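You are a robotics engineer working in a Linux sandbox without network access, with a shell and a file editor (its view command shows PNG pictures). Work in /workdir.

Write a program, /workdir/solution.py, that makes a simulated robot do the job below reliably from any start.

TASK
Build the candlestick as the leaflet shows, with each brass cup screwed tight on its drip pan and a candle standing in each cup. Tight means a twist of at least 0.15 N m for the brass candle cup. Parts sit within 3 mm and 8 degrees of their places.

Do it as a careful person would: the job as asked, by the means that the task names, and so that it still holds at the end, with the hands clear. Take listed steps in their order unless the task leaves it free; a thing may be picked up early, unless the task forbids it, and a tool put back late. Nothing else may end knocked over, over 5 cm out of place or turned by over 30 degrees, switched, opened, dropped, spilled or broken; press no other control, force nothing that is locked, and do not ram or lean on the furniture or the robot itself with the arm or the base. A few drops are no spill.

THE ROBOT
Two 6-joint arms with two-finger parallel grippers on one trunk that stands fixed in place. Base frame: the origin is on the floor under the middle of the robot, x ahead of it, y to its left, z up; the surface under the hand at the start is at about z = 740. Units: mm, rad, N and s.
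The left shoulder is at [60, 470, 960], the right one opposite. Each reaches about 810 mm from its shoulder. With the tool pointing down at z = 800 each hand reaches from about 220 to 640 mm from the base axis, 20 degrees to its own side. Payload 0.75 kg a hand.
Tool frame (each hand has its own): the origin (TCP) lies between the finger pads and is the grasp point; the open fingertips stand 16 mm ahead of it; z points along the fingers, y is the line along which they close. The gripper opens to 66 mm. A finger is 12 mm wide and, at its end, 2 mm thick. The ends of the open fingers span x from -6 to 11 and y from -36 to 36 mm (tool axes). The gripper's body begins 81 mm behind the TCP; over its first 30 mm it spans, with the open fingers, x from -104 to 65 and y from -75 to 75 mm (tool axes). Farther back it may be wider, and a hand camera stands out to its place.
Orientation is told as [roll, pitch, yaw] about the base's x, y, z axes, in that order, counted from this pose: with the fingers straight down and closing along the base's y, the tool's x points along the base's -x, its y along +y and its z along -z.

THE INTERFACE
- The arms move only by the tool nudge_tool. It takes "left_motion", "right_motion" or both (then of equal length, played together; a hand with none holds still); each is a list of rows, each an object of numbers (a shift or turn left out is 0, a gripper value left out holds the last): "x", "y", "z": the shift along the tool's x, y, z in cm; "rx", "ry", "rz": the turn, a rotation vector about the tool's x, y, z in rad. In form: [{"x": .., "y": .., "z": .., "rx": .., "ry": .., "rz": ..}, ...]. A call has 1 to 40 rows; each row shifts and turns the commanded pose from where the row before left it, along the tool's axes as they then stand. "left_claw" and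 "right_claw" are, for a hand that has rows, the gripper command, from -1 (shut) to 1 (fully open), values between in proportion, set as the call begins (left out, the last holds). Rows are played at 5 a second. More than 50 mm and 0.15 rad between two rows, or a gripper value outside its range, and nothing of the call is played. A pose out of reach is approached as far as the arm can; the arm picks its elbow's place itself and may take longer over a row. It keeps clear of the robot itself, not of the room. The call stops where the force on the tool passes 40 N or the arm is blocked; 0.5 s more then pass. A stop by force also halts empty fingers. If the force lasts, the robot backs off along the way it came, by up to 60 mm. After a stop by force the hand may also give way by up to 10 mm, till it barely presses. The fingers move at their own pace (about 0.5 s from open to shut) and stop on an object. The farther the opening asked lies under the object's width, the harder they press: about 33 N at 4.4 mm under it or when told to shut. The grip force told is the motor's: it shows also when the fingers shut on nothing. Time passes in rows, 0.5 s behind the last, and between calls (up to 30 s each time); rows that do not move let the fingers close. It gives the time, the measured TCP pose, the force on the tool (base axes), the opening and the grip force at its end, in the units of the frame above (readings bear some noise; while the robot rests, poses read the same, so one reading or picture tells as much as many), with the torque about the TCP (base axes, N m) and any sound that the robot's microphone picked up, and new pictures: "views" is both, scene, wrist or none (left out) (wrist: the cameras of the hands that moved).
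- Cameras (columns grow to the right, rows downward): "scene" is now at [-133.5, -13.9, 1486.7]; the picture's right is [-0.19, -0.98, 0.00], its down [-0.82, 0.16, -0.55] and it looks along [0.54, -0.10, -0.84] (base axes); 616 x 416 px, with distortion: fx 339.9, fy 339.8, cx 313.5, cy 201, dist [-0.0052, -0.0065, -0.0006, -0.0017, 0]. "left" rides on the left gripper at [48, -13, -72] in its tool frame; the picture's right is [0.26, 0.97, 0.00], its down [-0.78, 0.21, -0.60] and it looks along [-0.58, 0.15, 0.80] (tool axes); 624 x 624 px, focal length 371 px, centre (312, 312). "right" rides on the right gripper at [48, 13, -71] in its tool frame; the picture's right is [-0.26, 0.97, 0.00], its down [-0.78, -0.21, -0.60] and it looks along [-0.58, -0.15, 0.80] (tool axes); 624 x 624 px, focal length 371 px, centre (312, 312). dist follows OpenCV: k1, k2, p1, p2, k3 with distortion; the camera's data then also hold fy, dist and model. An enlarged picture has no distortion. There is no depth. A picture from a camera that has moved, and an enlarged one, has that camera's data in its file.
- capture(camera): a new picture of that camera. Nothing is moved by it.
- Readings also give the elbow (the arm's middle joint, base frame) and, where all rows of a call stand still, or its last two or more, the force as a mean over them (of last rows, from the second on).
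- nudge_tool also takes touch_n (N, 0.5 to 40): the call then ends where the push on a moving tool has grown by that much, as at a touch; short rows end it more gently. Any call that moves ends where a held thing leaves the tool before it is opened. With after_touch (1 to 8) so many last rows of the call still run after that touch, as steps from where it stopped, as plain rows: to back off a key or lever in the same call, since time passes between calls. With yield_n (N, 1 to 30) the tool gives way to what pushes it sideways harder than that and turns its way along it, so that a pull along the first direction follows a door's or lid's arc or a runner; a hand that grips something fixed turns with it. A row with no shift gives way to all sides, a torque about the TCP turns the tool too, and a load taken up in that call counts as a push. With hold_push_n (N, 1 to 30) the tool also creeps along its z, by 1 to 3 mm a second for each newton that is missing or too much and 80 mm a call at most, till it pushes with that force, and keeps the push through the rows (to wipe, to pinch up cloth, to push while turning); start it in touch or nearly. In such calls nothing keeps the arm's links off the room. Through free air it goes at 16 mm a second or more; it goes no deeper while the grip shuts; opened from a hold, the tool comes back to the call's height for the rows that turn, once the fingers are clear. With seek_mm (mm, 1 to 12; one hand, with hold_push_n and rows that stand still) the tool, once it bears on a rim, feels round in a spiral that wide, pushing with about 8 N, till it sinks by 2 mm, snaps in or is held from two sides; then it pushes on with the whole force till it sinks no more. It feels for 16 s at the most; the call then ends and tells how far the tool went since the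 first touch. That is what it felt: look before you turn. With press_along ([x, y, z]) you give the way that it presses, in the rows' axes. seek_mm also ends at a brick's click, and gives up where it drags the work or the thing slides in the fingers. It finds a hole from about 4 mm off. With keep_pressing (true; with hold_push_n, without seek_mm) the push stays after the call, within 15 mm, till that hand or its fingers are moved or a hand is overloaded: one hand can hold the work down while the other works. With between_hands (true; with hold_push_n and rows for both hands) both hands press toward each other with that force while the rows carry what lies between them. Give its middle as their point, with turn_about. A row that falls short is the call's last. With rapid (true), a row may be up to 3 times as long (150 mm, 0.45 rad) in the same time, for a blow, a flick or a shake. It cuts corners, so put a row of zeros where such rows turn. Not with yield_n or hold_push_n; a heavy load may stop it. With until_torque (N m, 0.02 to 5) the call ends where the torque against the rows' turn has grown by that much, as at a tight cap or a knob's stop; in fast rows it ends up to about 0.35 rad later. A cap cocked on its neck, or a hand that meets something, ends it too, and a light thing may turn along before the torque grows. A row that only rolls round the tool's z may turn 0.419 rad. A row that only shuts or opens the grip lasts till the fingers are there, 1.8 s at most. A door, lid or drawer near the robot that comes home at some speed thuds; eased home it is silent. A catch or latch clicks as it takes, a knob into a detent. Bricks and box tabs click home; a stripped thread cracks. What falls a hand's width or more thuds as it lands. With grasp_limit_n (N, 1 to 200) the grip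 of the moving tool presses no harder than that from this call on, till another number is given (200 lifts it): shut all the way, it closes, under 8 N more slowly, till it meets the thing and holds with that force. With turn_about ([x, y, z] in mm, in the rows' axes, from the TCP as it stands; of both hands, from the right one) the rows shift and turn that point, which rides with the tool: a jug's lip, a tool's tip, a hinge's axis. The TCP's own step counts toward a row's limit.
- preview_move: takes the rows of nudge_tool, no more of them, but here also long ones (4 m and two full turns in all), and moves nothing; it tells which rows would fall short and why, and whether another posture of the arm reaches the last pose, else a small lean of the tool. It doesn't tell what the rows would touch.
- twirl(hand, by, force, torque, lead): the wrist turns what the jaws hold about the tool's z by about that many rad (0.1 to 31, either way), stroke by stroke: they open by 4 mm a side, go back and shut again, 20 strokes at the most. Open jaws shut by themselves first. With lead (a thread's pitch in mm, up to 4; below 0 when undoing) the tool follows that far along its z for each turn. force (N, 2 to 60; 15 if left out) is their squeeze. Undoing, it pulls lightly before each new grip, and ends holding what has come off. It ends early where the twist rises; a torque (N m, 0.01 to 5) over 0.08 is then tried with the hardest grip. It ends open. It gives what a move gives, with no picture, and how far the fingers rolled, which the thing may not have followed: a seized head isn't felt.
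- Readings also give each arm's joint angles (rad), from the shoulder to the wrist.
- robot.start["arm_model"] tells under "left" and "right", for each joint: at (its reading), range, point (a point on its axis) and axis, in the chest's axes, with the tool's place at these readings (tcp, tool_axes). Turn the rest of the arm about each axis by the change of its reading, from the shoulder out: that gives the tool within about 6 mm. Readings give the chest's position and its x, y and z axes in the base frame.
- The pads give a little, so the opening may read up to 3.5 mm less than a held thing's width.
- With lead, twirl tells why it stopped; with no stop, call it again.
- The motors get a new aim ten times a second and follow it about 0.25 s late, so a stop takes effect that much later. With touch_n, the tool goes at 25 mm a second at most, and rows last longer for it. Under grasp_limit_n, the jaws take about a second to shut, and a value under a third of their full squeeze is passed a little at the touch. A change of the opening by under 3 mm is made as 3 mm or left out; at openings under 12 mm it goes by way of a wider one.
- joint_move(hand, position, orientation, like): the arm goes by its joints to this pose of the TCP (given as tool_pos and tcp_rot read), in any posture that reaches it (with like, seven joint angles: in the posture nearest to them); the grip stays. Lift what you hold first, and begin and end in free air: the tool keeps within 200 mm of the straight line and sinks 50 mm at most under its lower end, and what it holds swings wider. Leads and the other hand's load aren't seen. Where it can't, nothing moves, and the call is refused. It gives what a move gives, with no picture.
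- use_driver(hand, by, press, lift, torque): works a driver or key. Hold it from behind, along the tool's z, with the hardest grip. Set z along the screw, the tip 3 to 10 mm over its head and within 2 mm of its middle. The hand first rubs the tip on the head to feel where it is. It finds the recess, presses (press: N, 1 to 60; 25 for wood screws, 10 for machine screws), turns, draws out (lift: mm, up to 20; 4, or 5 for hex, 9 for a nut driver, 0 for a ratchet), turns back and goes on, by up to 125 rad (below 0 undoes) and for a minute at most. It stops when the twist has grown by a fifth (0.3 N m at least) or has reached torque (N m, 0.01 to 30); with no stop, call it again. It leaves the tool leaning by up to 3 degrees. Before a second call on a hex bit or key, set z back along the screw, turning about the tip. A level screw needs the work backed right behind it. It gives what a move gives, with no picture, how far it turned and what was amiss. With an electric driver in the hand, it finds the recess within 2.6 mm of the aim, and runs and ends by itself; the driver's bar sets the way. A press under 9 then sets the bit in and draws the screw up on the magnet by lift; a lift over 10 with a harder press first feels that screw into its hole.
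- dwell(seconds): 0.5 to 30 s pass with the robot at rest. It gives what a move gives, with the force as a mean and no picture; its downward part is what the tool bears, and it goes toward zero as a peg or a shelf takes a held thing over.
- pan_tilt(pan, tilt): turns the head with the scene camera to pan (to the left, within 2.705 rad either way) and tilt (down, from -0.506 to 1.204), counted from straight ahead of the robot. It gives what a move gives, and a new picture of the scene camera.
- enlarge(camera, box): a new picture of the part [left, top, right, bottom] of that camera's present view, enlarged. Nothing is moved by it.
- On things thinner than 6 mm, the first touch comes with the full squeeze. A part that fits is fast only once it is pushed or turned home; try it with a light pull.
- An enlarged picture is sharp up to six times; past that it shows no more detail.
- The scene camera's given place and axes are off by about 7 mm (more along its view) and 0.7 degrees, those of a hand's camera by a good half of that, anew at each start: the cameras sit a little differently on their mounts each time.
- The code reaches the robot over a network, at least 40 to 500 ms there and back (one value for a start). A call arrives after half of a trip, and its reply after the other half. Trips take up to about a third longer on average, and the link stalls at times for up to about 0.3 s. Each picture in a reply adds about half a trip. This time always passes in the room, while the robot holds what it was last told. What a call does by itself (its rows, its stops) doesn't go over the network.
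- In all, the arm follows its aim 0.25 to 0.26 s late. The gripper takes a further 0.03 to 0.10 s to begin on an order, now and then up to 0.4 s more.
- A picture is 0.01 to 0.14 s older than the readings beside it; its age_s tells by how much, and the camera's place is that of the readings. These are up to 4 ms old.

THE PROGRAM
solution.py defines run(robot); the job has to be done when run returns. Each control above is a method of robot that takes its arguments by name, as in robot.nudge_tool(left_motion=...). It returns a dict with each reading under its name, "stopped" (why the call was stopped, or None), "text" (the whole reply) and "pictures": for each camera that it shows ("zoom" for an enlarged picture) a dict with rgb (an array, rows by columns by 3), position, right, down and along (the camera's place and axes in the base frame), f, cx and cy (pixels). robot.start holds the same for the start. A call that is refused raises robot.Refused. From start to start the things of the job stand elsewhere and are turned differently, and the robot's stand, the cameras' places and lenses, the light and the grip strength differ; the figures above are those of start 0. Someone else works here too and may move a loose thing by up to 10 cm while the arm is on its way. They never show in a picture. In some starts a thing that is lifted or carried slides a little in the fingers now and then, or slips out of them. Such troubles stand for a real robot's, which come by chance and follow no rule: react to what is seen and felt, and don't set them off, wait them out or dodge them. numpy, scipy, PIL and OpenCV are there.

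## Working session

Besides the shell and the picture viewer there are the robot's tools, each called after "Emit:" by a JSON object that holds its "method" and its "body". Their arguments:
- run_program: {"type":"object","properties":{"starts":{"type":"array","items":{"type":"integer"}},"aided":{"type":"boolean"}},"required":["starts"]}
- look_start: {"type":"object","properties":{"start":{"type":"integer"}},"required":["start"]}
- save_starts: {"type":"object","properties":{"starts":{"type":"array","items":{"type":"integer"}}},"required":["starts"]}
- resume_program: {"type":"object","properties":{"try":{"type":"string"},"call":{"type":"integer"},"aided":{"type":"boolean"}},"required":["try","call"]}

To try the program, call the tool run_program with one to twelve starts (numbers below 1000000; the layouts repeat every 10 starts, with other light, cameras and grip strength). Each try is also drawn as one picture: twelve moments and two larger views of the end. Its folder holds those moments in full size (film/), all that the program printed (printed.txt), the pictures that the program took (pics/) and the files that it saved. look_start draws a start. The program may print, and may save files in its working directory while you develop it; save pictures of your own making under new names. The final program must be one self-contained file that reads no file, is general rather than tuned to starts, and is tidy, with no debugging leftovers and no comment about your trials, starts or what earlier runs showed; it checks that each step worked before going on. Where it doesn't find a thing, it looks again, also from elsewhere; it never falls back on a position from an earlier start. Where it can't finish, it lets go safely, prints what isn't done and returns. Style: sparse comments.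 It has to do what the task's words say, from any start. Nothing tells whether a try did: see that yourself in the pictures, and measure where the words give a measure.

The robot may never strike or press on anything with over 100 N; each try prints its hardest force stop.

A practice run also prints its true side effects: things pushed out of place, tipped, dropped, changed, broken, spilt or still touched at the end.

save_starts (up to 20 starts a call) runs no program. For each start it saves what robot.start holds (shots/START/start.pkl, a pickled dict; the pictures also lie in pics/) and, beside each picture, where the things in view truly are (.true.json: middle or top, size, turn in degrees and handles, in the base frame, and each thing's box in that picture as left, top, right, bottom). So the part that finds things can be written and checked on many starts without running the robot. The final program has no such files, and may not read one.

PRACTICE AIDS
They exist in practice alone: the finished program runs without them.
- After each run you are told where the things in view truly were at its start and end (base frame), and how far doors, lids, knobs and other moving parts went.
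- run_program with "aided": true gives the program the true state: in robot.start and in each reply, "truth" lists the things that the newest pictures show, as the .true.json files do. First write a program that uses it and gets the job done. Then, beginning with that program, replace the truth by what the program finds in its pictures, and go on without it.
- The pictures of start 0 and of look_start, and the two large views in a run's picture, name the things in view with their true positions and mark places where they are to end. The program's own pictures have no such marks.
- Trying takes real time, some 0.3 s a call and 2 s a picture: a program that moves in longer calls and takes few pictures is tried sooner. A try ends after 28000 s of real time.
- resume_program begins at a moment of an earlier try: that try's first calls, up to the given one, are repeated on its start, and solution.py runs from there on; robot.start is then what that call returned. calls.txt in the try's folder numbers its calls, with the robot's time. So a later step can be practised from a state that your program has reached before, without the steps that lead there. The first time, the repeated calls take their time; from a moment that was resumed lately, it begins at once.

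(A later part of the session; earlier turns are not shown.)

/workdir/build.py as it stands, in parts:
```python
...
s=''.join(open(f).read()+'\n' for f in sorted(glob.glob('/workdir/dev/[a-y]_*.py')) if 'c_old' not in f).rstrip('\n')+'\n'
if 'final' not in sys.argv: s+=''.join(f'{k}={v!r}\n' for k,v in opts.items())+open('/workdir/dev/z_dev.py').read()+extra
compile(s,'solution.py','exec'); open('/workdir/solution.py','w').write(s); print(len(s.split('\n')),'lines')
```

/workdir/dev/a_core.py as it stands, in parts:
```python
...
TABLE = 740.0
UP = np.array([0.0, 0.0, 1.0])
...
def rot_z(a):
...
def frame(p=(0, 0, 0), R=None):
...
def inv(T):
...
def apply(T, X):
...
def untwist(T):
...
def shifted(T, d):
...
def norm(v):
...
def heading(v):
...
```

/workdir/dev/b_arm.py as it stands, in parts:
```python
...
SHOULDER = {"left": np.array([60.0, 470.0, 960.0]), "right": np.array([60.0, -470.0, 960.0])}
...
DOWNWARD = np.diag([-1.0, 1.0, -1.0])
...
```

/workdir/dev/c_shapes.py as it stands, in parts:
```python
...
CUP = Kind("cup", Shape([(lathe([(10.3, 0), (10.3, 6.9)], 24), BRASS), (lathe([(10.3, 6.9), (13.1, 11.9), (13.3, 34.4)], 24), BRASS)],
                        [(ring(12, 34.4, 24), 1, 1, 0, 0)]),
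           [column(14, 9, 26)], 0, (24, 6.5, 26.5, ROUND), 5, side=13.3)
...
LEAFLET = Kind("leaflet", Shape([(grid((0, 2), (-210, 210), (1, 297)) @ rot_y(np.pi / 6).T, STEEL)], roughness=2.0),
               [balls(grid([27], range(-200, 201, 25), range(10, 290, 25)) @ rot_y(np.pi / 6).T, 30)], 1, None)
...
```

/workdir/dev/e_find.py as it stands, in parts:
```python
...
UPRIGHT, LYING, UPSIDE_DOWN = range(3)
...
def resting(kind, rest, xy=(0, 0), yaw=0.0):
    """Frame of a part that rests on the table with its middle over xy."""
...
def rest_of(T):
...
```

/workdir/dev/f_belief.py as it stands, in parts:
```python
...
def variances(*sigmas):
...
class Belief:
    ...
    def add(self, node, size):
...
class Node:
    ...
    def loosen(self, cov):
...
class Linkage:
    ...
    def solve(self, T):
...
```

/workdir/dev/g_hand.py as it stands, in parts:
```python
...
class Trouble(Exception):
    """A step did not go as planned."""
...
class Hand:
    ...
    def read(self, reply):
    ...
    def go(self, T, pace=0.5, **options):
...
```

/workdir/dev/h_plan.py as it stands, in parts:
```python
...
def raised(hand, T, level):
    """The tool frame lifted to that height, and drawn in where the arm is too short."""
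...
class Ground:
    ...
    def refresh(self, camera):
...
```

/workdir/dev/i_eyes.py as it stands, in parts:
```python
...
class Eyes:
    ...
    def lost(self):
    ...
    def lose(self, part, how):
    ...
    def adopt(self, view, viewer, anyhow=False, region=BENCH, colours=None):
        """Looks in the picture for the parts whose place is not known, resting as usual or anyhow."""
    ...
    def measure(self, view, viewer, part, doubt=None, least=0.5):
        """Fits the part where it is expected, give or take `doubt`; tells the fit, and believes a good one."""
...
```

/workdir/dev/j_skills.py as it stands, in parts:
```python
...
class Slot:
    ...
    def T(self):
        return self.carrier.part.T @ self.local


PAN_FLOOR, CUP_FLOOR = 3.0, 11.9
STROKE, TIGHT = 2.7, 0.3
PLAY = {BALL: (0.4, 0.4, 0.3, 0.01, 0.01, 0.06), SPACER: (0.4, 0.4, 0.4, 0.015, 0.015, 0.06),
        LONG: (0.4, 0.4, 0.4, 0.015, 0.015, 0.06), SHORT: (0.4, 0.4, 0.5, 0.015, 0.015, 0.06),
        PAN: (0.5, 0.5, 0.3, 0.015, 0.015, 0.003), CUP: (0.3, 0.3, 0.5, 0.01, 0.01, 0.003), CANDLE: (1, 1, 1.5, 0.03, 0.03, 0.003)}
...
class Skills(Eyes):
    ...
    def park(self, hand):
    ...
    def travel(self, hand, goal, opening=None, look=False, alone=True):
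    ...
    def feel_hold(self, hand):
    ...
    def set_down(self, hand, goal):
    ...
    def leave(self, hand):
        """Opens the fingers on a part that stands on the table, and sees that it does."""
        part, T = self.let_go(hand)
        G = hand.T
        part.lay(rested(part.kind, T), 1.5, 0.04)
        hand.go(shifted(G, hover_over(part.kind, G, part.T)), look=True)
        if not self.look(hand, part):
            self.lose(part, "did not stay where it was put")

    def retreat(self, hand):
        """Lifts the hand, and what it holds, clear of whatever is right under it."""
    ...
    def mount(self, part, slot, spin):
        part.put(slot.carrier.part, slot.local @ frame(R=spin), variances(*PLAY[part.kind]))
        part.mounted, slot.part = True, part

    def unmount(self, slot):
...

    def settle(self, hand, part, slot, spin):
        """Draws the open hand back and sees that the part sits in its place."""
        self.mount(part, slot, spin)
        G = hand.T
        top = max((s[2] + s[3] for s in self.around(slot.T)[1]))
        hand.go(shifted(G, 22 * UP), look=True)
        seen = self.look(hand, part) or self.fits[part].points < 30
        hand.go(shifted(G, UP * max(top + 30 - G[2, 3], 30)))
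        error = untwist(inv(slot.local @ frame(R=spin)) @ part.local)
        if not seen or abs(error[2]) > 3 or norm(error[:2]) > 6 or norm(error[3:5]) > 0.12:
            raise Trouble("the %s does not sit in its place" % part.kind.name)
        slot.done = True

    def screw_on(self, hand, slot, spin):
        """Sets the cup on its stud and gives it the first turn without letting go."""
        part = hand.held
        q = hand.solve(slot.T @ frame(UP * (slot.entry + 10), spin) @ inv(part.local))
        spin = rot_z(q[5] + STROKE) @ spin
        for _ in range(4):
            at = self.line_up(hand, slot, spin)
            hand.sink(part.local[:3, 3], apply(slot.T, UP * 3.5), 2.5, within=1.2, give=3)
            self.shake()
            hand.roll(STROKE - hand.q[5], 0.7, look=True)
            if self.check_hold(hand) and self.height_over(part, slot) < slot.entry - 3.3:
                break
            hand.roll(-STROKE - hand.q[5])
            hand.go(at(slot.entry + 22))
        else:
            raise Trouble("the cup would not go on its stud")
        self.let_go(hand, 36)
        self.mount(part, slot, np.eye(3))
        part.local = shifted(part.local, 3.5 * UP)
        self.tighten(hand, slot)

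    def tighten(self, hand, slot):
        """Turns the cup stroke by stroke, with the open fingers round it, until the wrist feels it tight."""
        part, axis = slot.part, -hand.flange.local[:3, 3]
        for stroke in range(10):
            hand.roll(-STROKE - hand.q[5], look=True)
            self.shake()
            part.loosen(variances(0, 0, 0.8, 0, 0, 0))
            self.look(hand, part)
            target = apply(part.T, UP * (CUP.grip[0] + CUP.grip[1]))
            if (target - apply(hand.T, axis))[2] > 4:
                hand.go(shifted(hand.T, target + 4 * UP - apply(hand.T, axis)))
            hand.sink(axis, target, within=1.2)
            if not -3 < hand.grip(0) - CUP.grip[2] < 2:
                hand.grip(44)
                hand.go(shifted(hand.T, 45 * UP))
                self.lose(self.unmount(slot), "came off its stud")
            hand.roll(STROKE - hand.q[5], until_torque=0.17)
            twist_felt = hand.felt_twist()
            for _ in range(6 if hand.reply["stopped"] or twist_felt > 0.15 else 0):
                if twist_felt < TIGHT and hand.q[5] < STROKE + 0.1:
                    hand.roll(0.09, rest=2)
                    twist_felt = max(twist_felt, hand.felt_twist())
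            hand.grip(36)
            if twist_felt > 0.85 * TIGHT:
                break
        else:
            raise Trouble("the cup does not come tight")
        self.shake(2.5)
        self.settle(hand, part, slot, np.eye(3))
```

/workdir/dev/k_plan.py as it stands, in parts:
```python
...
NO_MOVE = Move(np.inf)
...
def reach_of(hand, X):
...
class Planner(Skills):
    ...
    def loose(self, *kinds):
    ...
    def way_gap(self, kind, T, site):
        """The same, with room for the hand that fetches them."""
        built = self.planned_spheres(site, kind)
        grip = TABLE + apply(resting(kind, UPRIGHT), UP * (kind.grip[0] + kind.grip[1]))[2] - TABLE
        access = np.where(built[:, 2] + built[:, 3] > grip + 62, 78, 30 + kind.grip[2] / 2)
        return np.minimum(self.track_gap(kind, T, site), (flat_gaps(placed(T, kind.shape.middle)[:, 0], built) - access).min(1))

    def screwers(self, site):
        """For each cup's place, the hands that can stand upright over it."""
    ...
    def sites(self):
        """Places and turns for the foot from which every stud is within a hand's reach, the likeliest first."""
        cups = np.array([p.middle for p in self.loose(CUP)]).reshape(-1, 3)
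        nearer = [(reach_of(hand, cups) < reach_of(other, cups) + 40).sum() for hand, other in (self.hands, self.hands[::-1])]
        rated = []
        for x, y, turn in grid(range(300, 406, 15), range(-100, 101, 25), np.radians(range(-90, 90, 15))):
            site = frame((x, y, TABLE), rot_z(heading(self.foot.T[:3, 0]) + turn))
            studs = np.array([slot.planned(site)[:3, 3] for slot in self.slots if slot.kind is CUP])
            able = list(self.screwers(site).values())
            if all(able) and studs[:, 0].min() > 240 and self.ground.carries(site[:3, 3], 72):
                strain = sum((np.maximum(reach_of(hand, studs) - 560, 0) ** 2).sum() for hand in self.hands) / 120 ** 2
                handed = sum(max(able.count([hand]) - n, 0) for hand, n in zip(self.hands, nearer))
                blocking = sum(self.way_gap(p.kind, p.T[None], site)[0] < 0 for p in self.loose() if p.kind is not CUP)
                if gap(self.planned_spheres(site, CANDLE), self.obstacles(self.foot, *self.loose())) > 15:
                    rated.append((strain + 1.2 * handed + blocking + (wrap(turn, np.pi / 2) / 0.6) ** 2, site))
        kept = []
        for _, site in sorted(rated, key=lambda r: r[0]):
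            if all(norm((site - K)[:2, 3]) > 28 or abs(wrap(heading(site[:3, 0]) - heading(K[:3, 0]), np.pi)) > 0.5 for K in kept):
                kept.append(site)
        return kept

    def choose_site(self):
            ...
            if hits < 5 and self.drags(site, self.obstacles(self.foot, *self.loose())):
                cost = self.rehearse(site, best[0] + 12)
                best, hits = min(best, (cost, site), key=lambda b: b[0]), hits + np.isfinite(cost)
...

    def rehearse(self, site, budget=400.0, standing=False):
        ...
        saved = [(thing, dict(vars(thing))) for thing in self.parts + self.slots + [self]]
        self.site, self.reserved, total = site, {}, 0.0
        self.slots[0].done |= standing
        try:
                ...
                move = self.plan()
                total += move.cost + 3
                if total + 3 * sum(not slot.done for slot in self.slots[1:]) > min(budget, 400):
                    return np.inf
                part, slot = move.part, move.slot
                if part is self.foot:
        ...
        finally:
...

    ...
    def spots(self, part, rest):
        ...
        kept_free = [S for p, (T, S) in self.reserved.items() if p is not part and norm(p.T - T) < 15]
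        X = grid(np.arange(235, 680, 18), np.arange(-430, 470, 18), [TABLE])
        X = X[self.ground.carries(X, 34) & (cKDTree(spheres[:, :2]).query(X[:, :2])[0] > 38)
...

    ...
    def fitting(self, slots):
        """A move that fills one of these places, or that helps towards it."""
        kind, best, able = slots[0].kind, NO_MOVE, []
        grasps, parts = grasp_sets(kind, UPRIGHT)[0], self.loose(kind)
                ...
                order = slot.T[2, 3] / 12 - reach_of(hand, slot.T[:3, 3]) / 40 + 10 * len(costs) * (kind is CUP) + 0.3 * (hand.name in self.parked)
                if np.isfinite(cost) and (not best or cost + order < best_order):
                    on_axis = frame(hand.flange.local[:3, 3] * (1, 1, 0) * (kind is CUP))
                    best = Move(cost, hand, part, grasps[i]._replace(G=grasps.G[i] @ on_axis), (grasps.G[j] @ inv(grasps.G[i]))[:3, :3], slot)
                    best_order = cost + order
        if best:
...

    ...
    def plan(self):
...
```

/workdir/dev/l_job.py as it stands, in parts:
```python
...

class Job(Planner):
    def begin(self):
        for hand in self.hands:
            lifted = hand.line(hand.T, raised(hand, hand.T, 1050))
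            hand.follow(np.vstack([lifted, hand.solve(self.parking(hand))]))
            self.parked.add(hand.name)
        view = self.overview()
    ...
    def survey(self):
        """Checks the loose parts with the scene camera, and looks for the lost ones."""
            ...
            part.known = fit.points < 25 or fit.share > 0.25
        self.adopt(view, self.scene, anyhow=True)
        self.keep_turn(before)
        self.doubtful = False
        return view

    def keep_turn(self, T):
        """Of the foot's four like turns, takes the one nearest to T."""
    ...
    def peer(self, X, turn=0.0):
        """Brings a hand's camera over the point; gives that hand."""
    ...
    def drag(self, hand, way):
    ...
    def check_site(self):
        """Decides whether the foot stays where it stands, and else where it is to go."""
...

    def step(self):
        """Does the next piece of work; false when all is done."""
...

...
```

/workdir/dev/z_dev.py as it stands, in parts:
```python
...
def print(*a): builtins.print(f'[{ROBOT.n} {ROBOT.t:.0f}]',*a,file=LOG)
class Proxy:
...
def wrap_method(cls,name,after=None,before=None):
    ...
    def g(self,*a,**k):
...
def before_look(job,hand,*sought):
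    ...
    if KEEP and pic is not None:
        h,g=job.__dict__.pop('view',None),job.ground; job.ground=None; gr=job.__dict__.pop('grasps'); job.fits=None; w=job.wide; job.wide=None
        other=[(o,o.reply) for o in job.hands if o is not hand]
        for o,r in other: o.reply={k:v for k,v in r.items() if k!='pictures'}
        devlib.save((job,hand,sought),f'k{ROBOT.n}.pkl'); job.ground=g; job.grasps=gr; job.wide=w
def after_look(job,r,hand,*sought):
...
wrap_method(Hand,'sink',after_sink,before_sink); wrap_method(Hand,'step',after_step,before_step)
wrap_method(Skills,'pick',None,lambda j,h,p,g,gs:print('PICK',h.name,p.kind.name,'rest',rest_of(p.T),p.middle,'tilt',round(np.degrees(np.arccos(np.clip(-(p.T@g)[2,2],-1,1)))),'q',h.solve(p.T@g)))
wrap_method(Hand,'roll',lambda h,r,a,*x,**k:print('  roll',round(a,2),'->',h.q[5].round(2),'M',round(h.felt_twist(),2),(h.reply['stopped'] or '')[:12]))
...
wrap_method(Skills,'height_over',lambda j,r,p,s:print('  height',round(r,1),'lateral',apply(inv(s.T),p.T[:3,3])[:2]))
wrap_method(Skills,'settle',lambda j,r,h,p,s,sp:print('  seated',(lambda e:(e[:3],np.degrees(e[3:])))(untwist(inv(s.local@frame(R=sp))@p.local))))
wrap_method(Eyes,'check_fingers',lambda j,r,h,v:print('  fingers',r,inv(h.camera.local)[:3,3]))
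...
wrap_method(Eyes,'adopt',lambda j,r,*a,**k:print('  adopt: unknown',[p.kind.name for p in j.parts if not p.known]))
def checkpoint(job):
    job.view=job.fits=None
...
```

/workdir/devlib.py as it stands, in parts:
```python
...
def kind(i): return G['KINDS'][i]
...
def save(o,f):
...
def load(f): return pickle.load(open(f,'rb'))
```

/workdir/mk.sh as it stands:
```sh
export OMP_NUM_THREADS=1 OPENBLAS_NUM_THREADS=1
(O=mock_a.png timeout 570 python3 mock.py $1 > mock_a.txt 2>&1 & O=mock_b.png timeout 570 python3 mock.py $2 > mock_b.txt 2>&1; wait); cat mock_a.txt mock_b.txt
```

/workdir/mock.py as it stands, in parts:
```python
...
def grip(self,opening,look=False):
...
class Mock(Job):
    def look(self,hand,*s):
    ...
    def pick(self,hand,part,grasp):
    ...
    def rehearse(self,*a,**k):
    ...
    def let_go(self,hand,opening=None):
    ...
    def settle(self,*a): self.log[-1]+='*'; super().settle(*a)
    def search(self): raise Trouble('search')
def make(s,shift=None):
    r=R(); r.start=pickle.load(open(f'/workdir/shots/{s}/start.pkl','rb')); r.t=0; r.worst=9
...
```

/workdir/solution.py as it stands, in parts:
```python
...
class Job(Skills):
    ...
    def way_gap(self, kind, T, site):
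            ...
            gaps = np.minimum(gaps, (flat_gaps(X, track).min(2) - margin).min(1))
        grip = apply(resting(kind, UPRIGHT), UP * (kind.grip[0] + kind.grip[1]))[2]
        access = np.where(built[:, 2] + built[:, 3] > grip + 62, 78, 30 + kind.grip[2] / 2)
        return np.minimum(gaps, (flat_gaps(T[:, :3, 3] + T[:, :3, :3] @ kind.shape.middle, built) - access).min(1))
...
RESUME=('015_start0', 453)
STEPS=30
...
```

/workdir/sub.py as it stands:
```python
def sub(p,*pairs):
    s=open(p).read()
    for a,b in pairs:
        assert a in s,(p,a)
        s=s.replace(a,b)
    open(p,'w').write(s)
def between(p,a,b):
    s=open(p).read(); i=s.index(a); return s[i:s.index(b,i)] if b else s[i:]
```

View /workdir/m.png

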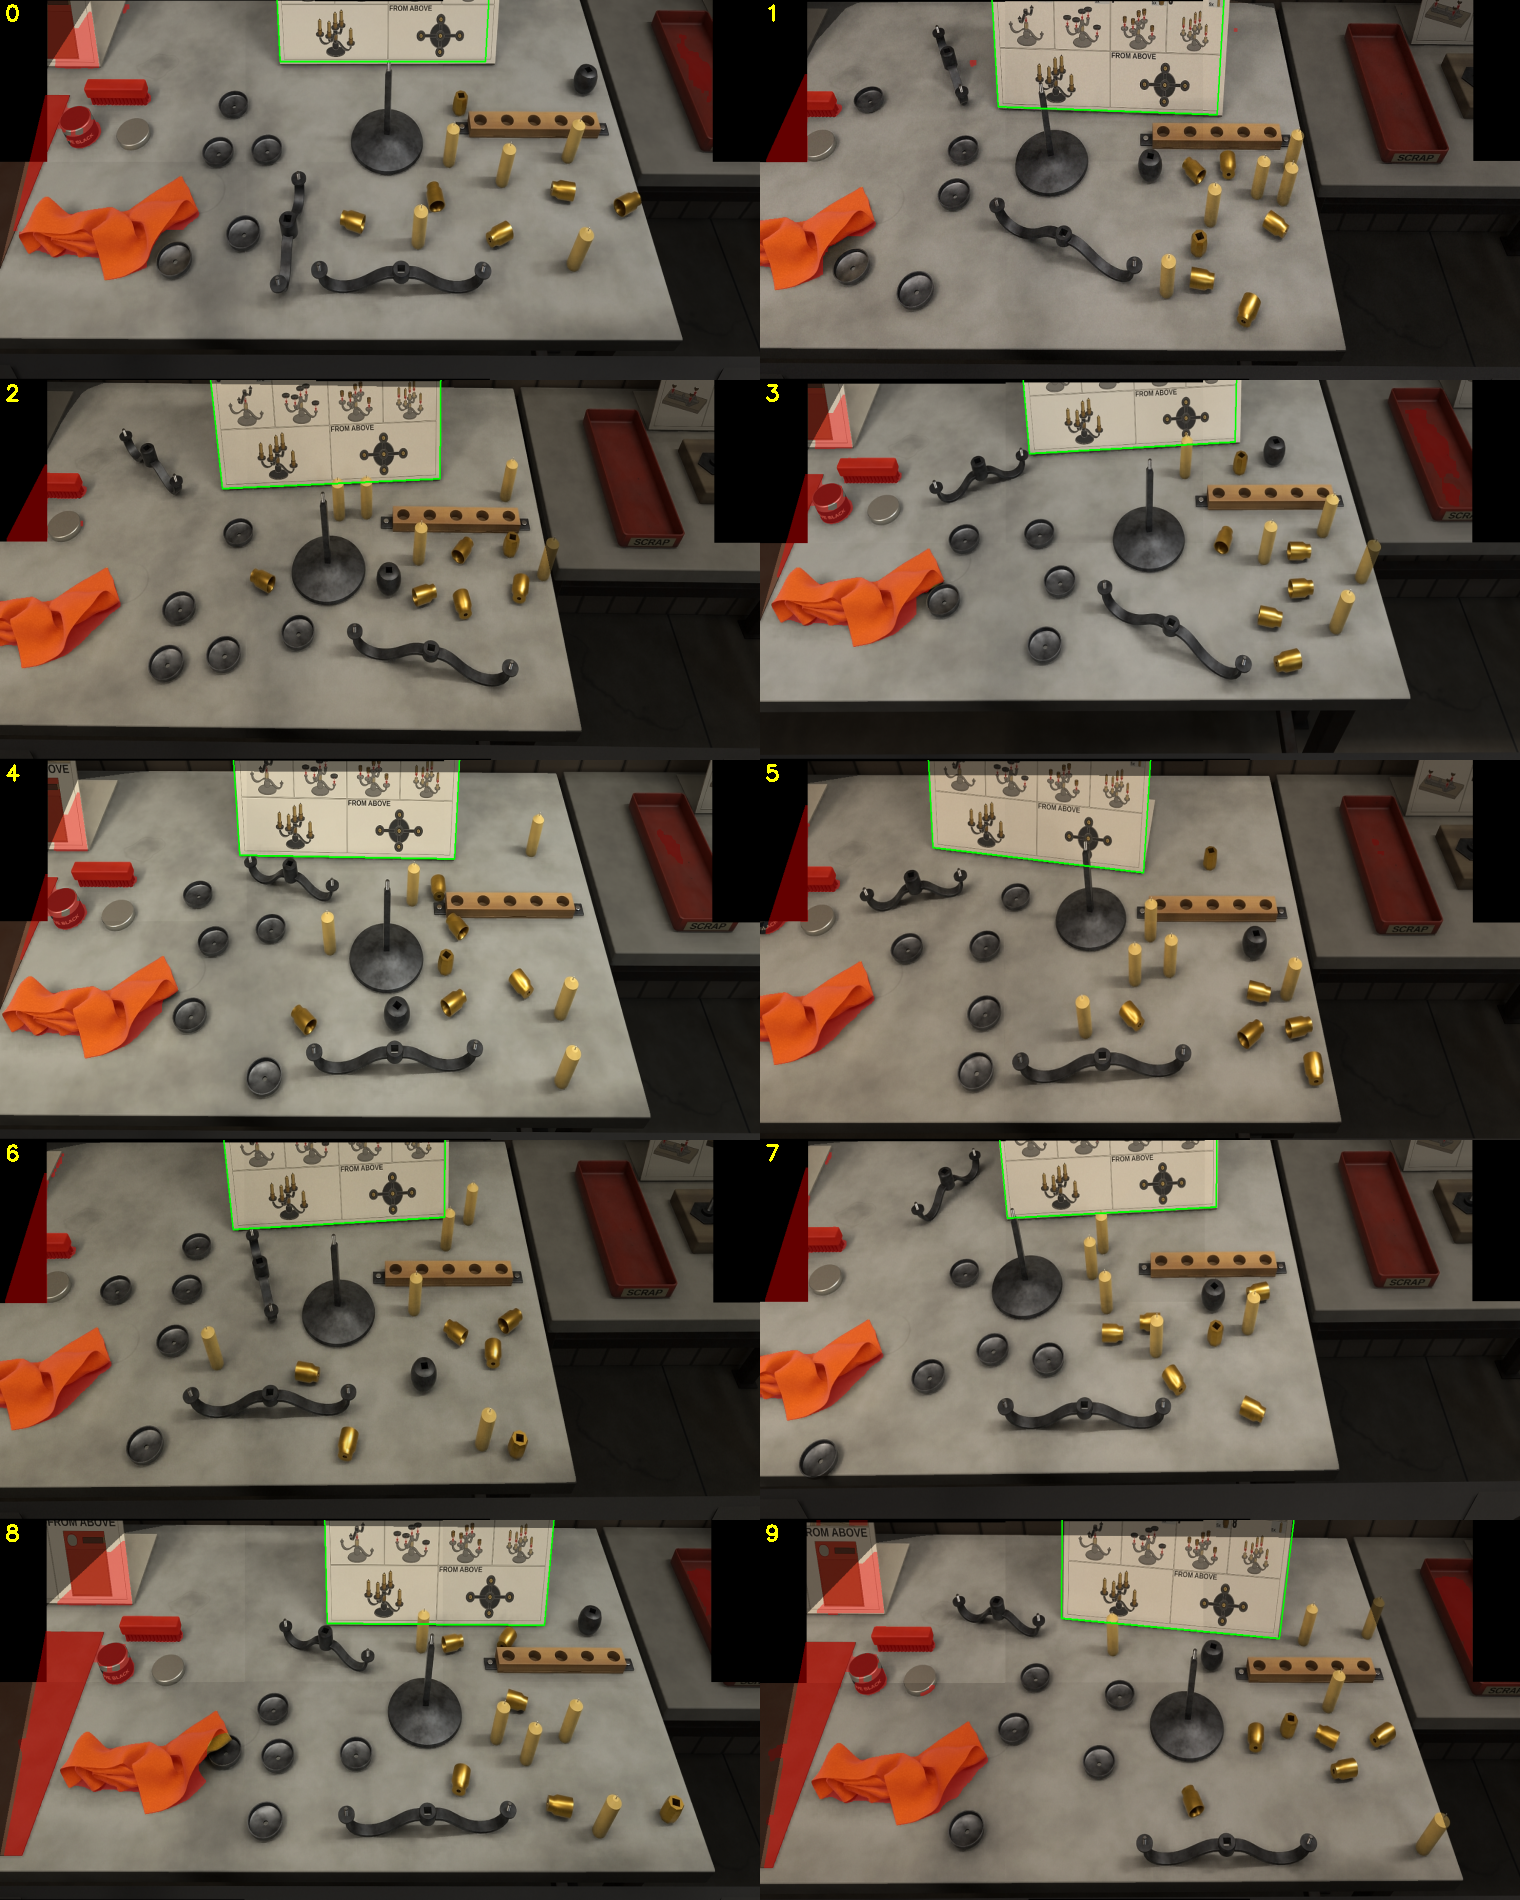

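```bash
cd /workdir; python3 - <<'E'
from sub import *
sub('dev/j_skills.py',
('''        seen = self.look(hand, part) or self.fits[part].points < 30
        hand.go(shifted(G, UP * max(top + 30 - G[2, 3], 30)))
        error = untwist(inv(slot.local @ frame(R=spin)) @ part.local)
        if not seen or abs(error[2]) > 3 or norm(error[:2]) > 6 or norm(error[3:5]) > 0.12:
            raise Trouble("the %s does not sit in its place" % part.kind.name)
        slot.done = True
''','''        seen = self.look(hand, part) or self.fits[part].points < 30
        hand.go(raised(hand, G, max(top + 30, G[2, 3] + 30)))
        slot.done = seen and slot.seated()
        if not slot.done:
            raise Trouble("the %s does not sit in its place" % part.kind.name)
'''),
('''        return self.carrier.part.T @ self.local

''','''        return self.carrier.part.T @ self.local

    def seated(self):
        error = inv(self.local) @ self.part.local
        return abs(error[2, 3]) < 3 and norm(error[:2, 3]) < 4 and error[2, 2] > np.cos(0.13)

'''),
('''            if (target - apply(hand.T, axis))[2] > 4:
''','''            if not -12 < (target - apply(hand.T, axis))[2] < 4:
'''),
('''        part.mounted, slot.part = True, part
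''','''        part.known, part.mounted, slot.part = True, True, part
'''),
('''        self.let_go(hand)
        self.settle(hand, part, slot, spin)
''','''        self.let_go(hand)
        self.mount(part, slot, spin)
        self.settle(hand, slot)
'''),
('''    def settle(self, hand, part, slot, spin):
        """Draws the open hand back and sees that the part sits in its place."""
        self.mount(part, slot, spin)
        G = hand.T
''','''    def settle(self, hand, slot):
        """Draws the open hand back and sees that the part sits in its place."""
        part, G = slot.part, hand.T
'''),
('''        self.settle(hand, part, slot, np.eye(3))''','''        self.mount(part, slot, np.eye(3))
        self.settle(hand, slot)'''))
sub('dev/k_plan.py',
('''        grip = TABLE + apply(resting(kind, UPRIGHT), UP * (kind.grip[0] + kind.grip[1]))[2] - TABLE
''','''        grip = apply(resting(kind, UPRIGHT), UP * (kind.grip[0] + kind.grip[1]))[2]
'''),
('''kind, best, able = slots[0].kind, NO_MOVE, []''','''kind, best, least, able = slots[0].kind, NO_MOVE, np.inf, []'''),
('''                if np.isfinite(cost) and (not best or cost + order < best_order):''','''                if cost + order < least:'''),
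('''                    best_order = cost + order''','''                    least = cost + order'''),
('np.arange(-430, 470, 18)','np.arange(-430, 440, 18)'),
('range(-100, 101, 25)','range(-125, 151, 25)'),
('''norm((site - K)[:2, 3]) > 28 or''','''norm((site - K)[:2, 3]) > 40 or'''),
('''        self.site, self.reserved, total = site, {}, 0.0
''','''        self.site, self.reserved, total, moved = site, {}, 0.0, []
'''),
('''                total += move.cost + 3
                if total + 3 * sum(not slot.done for slot in self.slots[1:]) > min(budget, 400):
''','''                total += move.cost + 3
                moved.append(move.part)
                if total + 3 * sum(not slot.done for slot in self.slots[1:]) > budget or moved.count(move.part) > 5:
'''),
('self.rehearse(site, best[0] + 12)','self.rehearse(site, min(best[0] + 12, 400))'))
s=open('dev/l_job.py').read()
a=s.index('    def step(self):')
s=s[:a]+'''    def inspect(self, slot):
        """Looks closely at a part that may not sit in its place, and finishes it or gives it up as loose."""
        part = slot.part
        for turn in (0.0, 0.9, -0.9):
            part.loosen(variances(0.5, 0.5, 2, 0.02, 0.02, 0))
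            hand = self.peer(part.middle, turn)
            if self.look(hand, part):
                break
        else:
            self.lose(self.unmount(slot), "is not on the candlestick")
        if part.kind is CUP and norm((inv(slot.local) @ part.local)[:2, 3]) < 2.5:
            hand = min(self.screwers(self.foot.T)[slot] or self.hands, key=lambda h: reach_of(h, part.middle))
            over = apply(part.T, UP * (CUP.height + 32))
            self.travel(hand, frame(over, rot_z(heading(over - SHOULDER[hand.name])) @ DOWNWARD), 40)
            self.tighten(hand, slot)
        elif slot.seated():
            slot.done = True
        else:
            self.unmount(slot)

    def carry_out(self, move):
        hand, part, slot = move.hand, move.part, move.slot
        if not self.pick(hand, part, move.grasp):
            self.unrest += 0.3
            return
        if part is self.foot:
            self.drag(hand, move.goal)
        elif slot is None:
            self.set_down(hand, move.goal)
        else:
            try:
                (self.screw_on if part.kind is CUP else self.fit_on)(hand, slot, move.goal)
            finally:
                if not part.known and norm((part.T - slot.T)[:2, 3]) < 12:
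                    self.mount(part, slot, move.goal)
        self.unrest = 0.0

    def step(self):
        """Does the next piece of work; false when all is done."""
        for hand in self.hands:
            if self.unrest and hand.name not in self.parked:
                self.recover(hand)
        if self.lost() or self.doubtful:
            self.search()
        for slot in self.slots[1:]:
            if slot.part and not slot.done:
                self.inspect(slot)
        if all(slot.done for slot in self.slots):
            self.survey()
            return not all(slot.done for slot in self.slots)
        self.ground.refresh(self.scene.T)
        self.check_site()
        move = self.plan()
        if not move:
            self.site = self.site if self.slots[0].done else None
            self.doubtful = True
            raise Trouble("no way is found to go on")
        self.carry_out(move)
        return True

    def recover(self, hand):
        """Frees a hand after a mishap; what it still holds goes back where it came from."""
        if hand.held is self.foot:
            self.leave(hand)
        if hand.held:
            hand.grip(0)
            self.feel_hold(hand)
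        self.retreat(hand)
        if hand.held:
            self.set_down(hand, hand.origin)

    def work(self):
        for _ in range(130):
            try:
                if not self.step():
                    return
            except Trouble as trouble:
                print("Trying again: %s." % trouble)
                self.unrest += 1
                if self.unrest > 9:
                    raise

    def finish(self):
        """Sets down what is still held, takes the hands away and tells what is not done."""
        for hand in self.hands:
            for _ in range(3 * (hand.name not in self.parked and self.ground is not None)):
                try:
                    self.recover(hand)
                    self.park(hand)
                    break
                except Trouble as trouble:
                    print("While clearing the hands: %s." % trouble)
        missing = [slot.kind.name for slot in self.slots[1:] if not slot.done]
        print("Not done: %s." % ", ".join(missing) if missing else "The candlestick is built.")


def run(robot):
    job = Job(robot)
    try:
        job.begin()
        job.work()
    except (Trouble, robot.Refused) as trouble:
        print("Stopping: %s." % trouble)
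    job.finish()
'''
s=s.replace('''        self.adopt(view, self.scene, anyhow=True)
        self.keep_turn(before)
''','''        self.adopt(view, self.scene, anyhow=True)
        self.keep_turn(before)
        for slot in self.slots[-5:]:
            if slot.done and self.foot.known:
                slot.done = self.measure(view, self.scene, slot.part, least=0.4).share > 0.25 or slot in self.inspected
''').replace('''        part = slot.part
        for turn in (0.0, 0.9, -0.9):''','''        part = slot.part
        self.inspected.add(slot)
        for turn in (0.0, 0.9, -0.9):''').replace('''class Job(Planner):
''','''class Job(Planner):
    def __init__(self, robot):
        super().__init__(robot)
        self.inspected = set()

''')
open('dev/l_job.py','w').write(s)
sub('mock.py',("    def search(self): raise Trouble('search')","    def search(self): raise Trouble('search')\n    def survey(self): pass"))
# dev wrapper
s=open('dev/z_dev.py').read()
s=s.replace("job.ground=None; gr=job.__dict__.pop('grasps'); job.fits=None","job.ground=None; job.fits=None").replace("job.ground=g; job.grasps=gr; job.wide=w","job.ground=g; job.wide=w")
s=s.replace("lambda j,h,p,g,gs:print('PICK',h.name,p.kind.name,'rest',rest_of(p.T),p.middle,'tilt',round(np.degrees(np.arccos(np.clip(-(p.T@g)[2,2],-1,1)))),'q',h.solve(p.T@g)))","lambda j,h,p,g:print('PICK',h.name,p.kind.name,'rest',rest_of(p.T),p.middle,'open',g.opening,'tilt',round(np.degrees(np.arccos(np.clip(-(p.T@g.G)[2,2],-1,1)))),'q',h.solve(p.T@g.G)))")
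s=s.replace("lambda j,r,h,p,s,sp:print('  seated',(lambda e:(e[:3],np.degrees(e[3:])))(untwist(inv(s.local@frame(R=sp))@p.local))))","lambda j,r,h,s:print('  seated',(lambda e:(e[:3],np.degrees(e[3:])))(untwist(inv(s.local)@s.part.local))))\nwrap_method(Job,'inspect',None,lambda j,s:print('INSPECT',s.kind.name,s.T[:3,3]))\nwrap_method(Job,'recover',None,lambda j,h:print('RECOVER',h.name,h.held and h.held.kind.name))\nwrap_method(Job,'peer',None,lambda j,X,*a:print('PEER',X,a))\nwrap_method(Planner,'rehearse',lambda j,r,site,*a,**k:print('  rehearse',site[:2,3],round(np.degrees(heading(site[:3,0]))),round(r,0),f'cpu {time.process_time():.0f}'))")
a=s.index('def checkpoint(job):')
s=s[:a]+'''def after_overview(job,v): cv2.imwrite(f's{ROBOT.n}.jpg',v.rgb[...,::-1]); pickle.dump((v.rgb,v.f,v.c,v.T),open(f's{ROBOT.n}.pkl','wb'))
wrap_method(Eyes,'overview',after_overview)
class Enough(BaseException): pass
def checkpoint(job):
    job.view=job.fits=None
    for h in job.hands: h.reply={k:v for k,v in h.reply.items() if k!='pictures'}
    job.wide._layers=None; devlib.save(job,f'c{ROBOT.n}.pkl'); print('STEP',f'cpu {time.process_time():.0f}')
    job.steps=getattr(job,'steps',0)+1
    if job.steps>STEPS: raise Enough()
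wrap_method(Job,'step',None,checkpoint)
def run(robot):
    global ROBOT
    ROBOT=Proxy(robot); job=None
    try:
        try:
            if RESUME:
                job=devlib.load(f'/workdir/runs/{RESUME[0]}/c{RESUME[1]}.pkl'); job.steps=0
            else:
                job=Job(ROBOT); job.begin()
            main(job)
        except Trouble as e: print('Stopping:',e)
        job.finish()
    except Enough: pass
    except BaseException:
        print(traceback.format_exc()[-1200:])
    builtins.print('calls',ROBOT.n,'cpu',round(time.process_time()),'undone',sum(not s.done for s in job.slots))
def main(job): job.work()
'''
open('dev/z_dev.py','w').write(s)
E
V=1 ./mk.sh "2 0 1 3 4" "8 5 6 7 9"
```

```text
2 OK 32 site [345.   0.] cpu 101 sim 1645 lee 0.06 inf/3s 217/3s inf/4s inf/5s inf/3s inf/3s inf/5s 211/3s 199/3s 197/3s inf/11s inf/3s inf/7s inf/3s inf/2s inf/2s inf/5s 200/3s 76/1s
    r:lon(0>0) l:bal(10>10) l:pan(0>0) r:cup~(0>0) r:cup~(40>50) l:cup~(40>50) r:cup~(15>15) r:cup~(40>50) l:cup~(0>0) l:cup~(40>50) r:cup~(0>0) l:cup~(46>44) l:foo(20>20) l:bal(10>10)* r:lon(10>10)* r:spa(0>0)* l:sho(20>20)* l:pan(0>0)* l:pan(0>0)* l:pan(20>20)* l:pan(0>0)* l:pan(0>0)* l:cup(0>0)* r:cup(0>0)* l:cup(0>0)* l:cup(0>0)* r:cup(0>0)* r:can(28>28)* l:can(28>28)* r:can(20>20)* l:can(36>36)* r:can(10>10)*
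0 OK 30 site [330. -50.] cpu 68 sim 1569 lee 0.01 168/3s 170/3s 156/2s inf/2s inf/2s inf/3s inf/2s inf/2s inf/2s 165/3s inf/2s inf/2s inf/2s inf/2s inf/2s inf/2s inf/2s inf/1s inf/2s inf/1s inf/2s inf/2s inf/2s inf/2s 76/1s
    r:lon(10>10) r:can(0>0) r:cup~(0>0) r:cup~(40>50) r:cup~(46>44) r:cup~(0>0) r:cup~(46>44) r:cup~(34>56) r:cup~(15>15) r:cup~(46>44) r:foo(36>36) r:bal(10>10)* r:lon(0>0)* r:spa(20>20)* l:sho(10>10)* l:pan(44>44)* l:pan(0>0)* l:pan(20>20)* l:pan(0>0)* l:pan(10>10)* l:cup(0>0)* r:cup(0>0)* r:cup(0>0)* r:cup(0>0)* r:cup(0>0)* r:can(10>10)* r:can(0>0)* r:can(10>10)* r:can(0>0)* r:can(0>0)*
1 OK 31 site [360.  50.] cpu 45 sim 1588 lee 0.02 inf/3s 202/3s inf/3s inf/3s inf/4s 203/3s 204/3s 199/3s 201/3s 81/2s
    l:lon(0>0) r:can(0>0) r:cup~(0>0) r:cup~(40>50) l:cup~(46>44) r:cup~(0>0) l:cup~(46>44) r:cup~(0>0) l:cup~(46>44) r:cup~!(12>0) l:cup~(46>44) l:foo(36>36) r:bal(20>20)* r:lon(28>28)* r:spa(10>10)* l:sho(28>28)* l:pan(0>0)* l:pan(0>0)* l:pan(10>10)* l:pan(0>0)* l:pan(10>10)* l:cup(0>0)* r:cup(0>0)* l:cup(0>0)* l:cup(0>0)* r:cup(0>0)* r:can(36>36)* r:can(0>0)* r:can(36>36)* r:can(0>0)* r:can(20>20)*
3 OK 31 site [360. -25.] cpu 31 sim 1593 lee 0.03 204/3s inf/3s 191/3s 190/3s 199/3s inf/2s 196/3s 90/1s
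    l:lon(10>10) l:pan(0>0) r:cup~(0>0) r:cup~(46>44) r:cup~(46>44) r:cup~(0>0) r:cup~(46>44) r:cup~(0>0) r:cup~(40>50) r:cup~(40>50) r:foo(36>36) r:bal(44>44)* l:lon(10>10)* r:spa(36>36)* l:sho(20>20)* l:pan(28>28)* l:pan(0>0)* l:pan(20>20)* l:pan(0>0)* l:pan(10>10)* r:cup(0>0)* l:cup(0>0)* r:cup(0>0)* r:cup(0>0)* r:cup(0>0)* r:can(10>10)* r:can(0>0)* r:can(20>20)* r:can(0>0)* r:can(56>56) r:can(0>0)*
4 OK 31 site [330. -25.] cpu 71 sim 1611 lee 0.05 179/3s 187/3s 178/3s inf/2s inf/2s inf/2s inf/3s inf/2s inf/3s inf/2s inf/2s inf/2s inf/3s 184/3s inf/2s inf/2s inf/2s inf/2s inf/2s inf/1s inf/2s inf/1s inf/2s inf/2s 74/1s
    l:lon(0>0) l:can(10>10) r:bal(0>0) l:cup~(46>44) r:cup~(46>44) r:cup~(34>56) r:cup~(15>15) r:cup~(46>44) r:can(28>28) r:cup~(30>30) r:cup~(46>44) r:foo(20>20) r:bal(10>10)* l:lon(10>10)* r:spa(0>0)* l:sho(20>20)* l:pan(10>10)* l:pan(0>0)* l:pan(20>20)* l:pan(0>0)* l:pan(0>0)* l:cup(0>0)* r:cup(0>0)* r:cup(0>0)* r:cup(0>0)* r:cup(0>0)* r:can(20>20)* l:can(10>10)* r:can(10>10)* r:can(0>0)* r:can(28>28)*
8 OK 32 site [315. -25.] cpu 41 sim 1654 lee 0.09 230/4s 232/4s inf/3s 225/4s 216/3s 218/3s 76/1s
    r:lon(0>0) l:pan(0>0) r:cup~(0>0) r:cup~(40>50) r:cup~(15>15) l:cup~(40>50) r:cup~(0>0) l:cup~(46>44) r:cup~(15>15) l:cup~(40>50) r:cup~!(30>12) l:cup~(46>44) r:foo(20>20) r:bal(10>10)* r:lon(0>0)* r:spa(0>0)* l:sho(20>20)* l:pan(28>28)* l:pan(0>0)* l:pan(0>0)* l:pan(0>0)* l:pan(36>36)* r:cup(0>0)* l:cup(0>0)* r:cup(0>0)* l:cup(0>0)* l:cup(0>0)* r:can(10>10)* r:can(0>0)* r:can(10>10)* r:can(10>10)* r:can(28>28)*
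5 OK 34 site [360. -50.] cpu 92 sim 1725 lee 0.04 209/3s 204/3s inf/3s 202/3s inf/3s inf/3s inf/4s inf/3s inf/4s inf/3s inf/6s inf/8s inf/5s 204/3s inf/7s inf/3s inf/3s inf/3s 208/3s 85/2s
    l:lon(10>10) r:can(20>20) l:can(0>0) r:can(10>10) l:can(10>10) r:cup~(0>0) r:cup~(40>50) l:cup~(46>44) r:cup~(46>44) l:cup~(0>0) r:cup~(46>44) r:cup~(0>0) r:cup~(46>44) l:foo(36>36) r:bal(10>10)* l:lon(20>20)* r:spa!(39>39) r:spa(0>0)* l:sho(10>10)* l:pan(28>28)* l:pan(0>0)* l:pan(28>28)* l:pan(0>0)* l:pan(10>10)* r:cup(0>0)* l:cup(0>0)* r:cup(0>0)* r:cup(0>0)* r:cup(0>0)* l:can(36>36)* l:can(0>0)* l:can(36>36)* r:can(10>10)* r:can(0>0)*
6 OK 28 site [315.  25.] cpu 64 sim 1531 lee -0.03 150/2s 158/2s inf/4s 156/2s inf/2s inf/2s inf/1s inf/2s inf/2s inf/2s inf/2s inf/1s inf/1s inf/2s inf/2s inf/1s inf/2s inf/2s inf/2s inf/2s inf/1s inf/2s inf/2s inf/2s 77/1s
    l:lon(0>0) l:cup~(40>50) l:cup~(40>50) r:cup~(40>50) r:cup~(0>0) r:cup~(40>50) r:cup~(0>0) r:cup~(46>44) l:foo(36>36) r:bal(10>10)* l:lon(10>10)* r:spa(10>10)* l:sho(0>0)* l:pan(0>0)* l:pan(0>0)* l:pan(10>10)* l:pan(0>0)* l:pan(10>10)* l:cup(0>0)* r:cup(0>0)* l:cup(0>0)* r:cup(0>0)* r:cup(0>0)* l:can(10>10)* r:can(36>36)* r:can(10>10)* r:can(28>28)* r:can(44>44)*
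7 OK 31 site [330.   0.] cpu 80 sim 1651 lee -0.02 174/3s 174/3s 174/3s 179/3s inf/2s inf/3s inf/3s inf/2s inf/2s inf/2s inf/2s inf/3s inf/2s inf/4s inf/2s inf/2s inf/5s inf/2s inf/2s inf/2s inf/2s inf/8s inf/2s inf/2s 76/1s
    l:lon(0>0) l:can(10>10) r:can(0>0) l:pan(0>0) r:cup~(34>56) r:cup~(0>0) r:cup~(46>44) l:cup~(46>44) r:cup~(15>15) r:cup~(46>44) r:cup~(40>50) l:foo(36>36) r:bal(0>0)* l:lon(10>10)* r:spa(0>0)* l:sho(36>36)* l:pan(10>10)* l:pan(0>0)* l:pan(10>10)* l:pan(0>0)* l:pan(10>10)* l:cup(0>0)* r:cup(0>0)* r:cup(0>0)* r:cup(0>0)* r:cup(0>0)* r:can(28>28)* l:can(20>20)* l:can(20>20)* r:can(0>0)* l:can(36>36)*
9 OK 27 site [360. -75.] cpu 39 sim 1496 lee 0.00 147/2s 147/2s inf/2s inf/2s inf/2s inf/1s 150/2s inf/1s inf/2s 149/2s inf/1s 155/2s 78/1s
    l:pan(0>0) r:cup~(34>56) r:cup~(40>50) r:cup~(15>15) r:cup~(40>50) r:cup~(40>50) r:cup~(46>44) r:foo(36>36) r:bal(20>20)* r:lon(10>10)* r:spa(0>0)* l:sho(28>28)* l:pan(36>36)* l:pan(0>0)* l:pan(36>36)* l:pan(0>0)* l:pan(28>28)* r:cup(0>0)* r:cup(0>0)* r:cup(0>0)* r:cup(0>0)* r:cup(0>0)* r:can(10>10)* r:can(0>0)* l:can(44>44)* r:can(10>10)* r:can(10>10)*
```

```bash
cd /workdir
python3 build.py STEPS=200; df -h /workdir | tail -1; du -sh runs; free -m; cat lg.sh
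```

```text
2327 lines
/dev/vda        252G  3.2G   78G   4% /
1005M	runs
               total        used        free      shared  buff/cache   available
Mem:            3984         342        3491          13         370        3642
Swap:              0           0           0
#!/bin/bash
# brief log
grep -v "  grip\|    mv\|STEP\|roll -" runs/$1/log.txt | sed -E 's/(\] e\[[^]]*\][yt0-9-]*|r\[[^]]*\])( [a-z]{3}[01]\.[0-9]{2}!?)+$/\1/; s/ r\[[^]]*\]//g; s/  +/ /g; s/^\[([0-9]+) [0-9]+\]/\1/; s/sink (True|False) ([^ ]+) .* ([^ ]+ [^ ]+ Fz)/sink \1 \2 .. \3/' | cut -c1-${2:-170}
```

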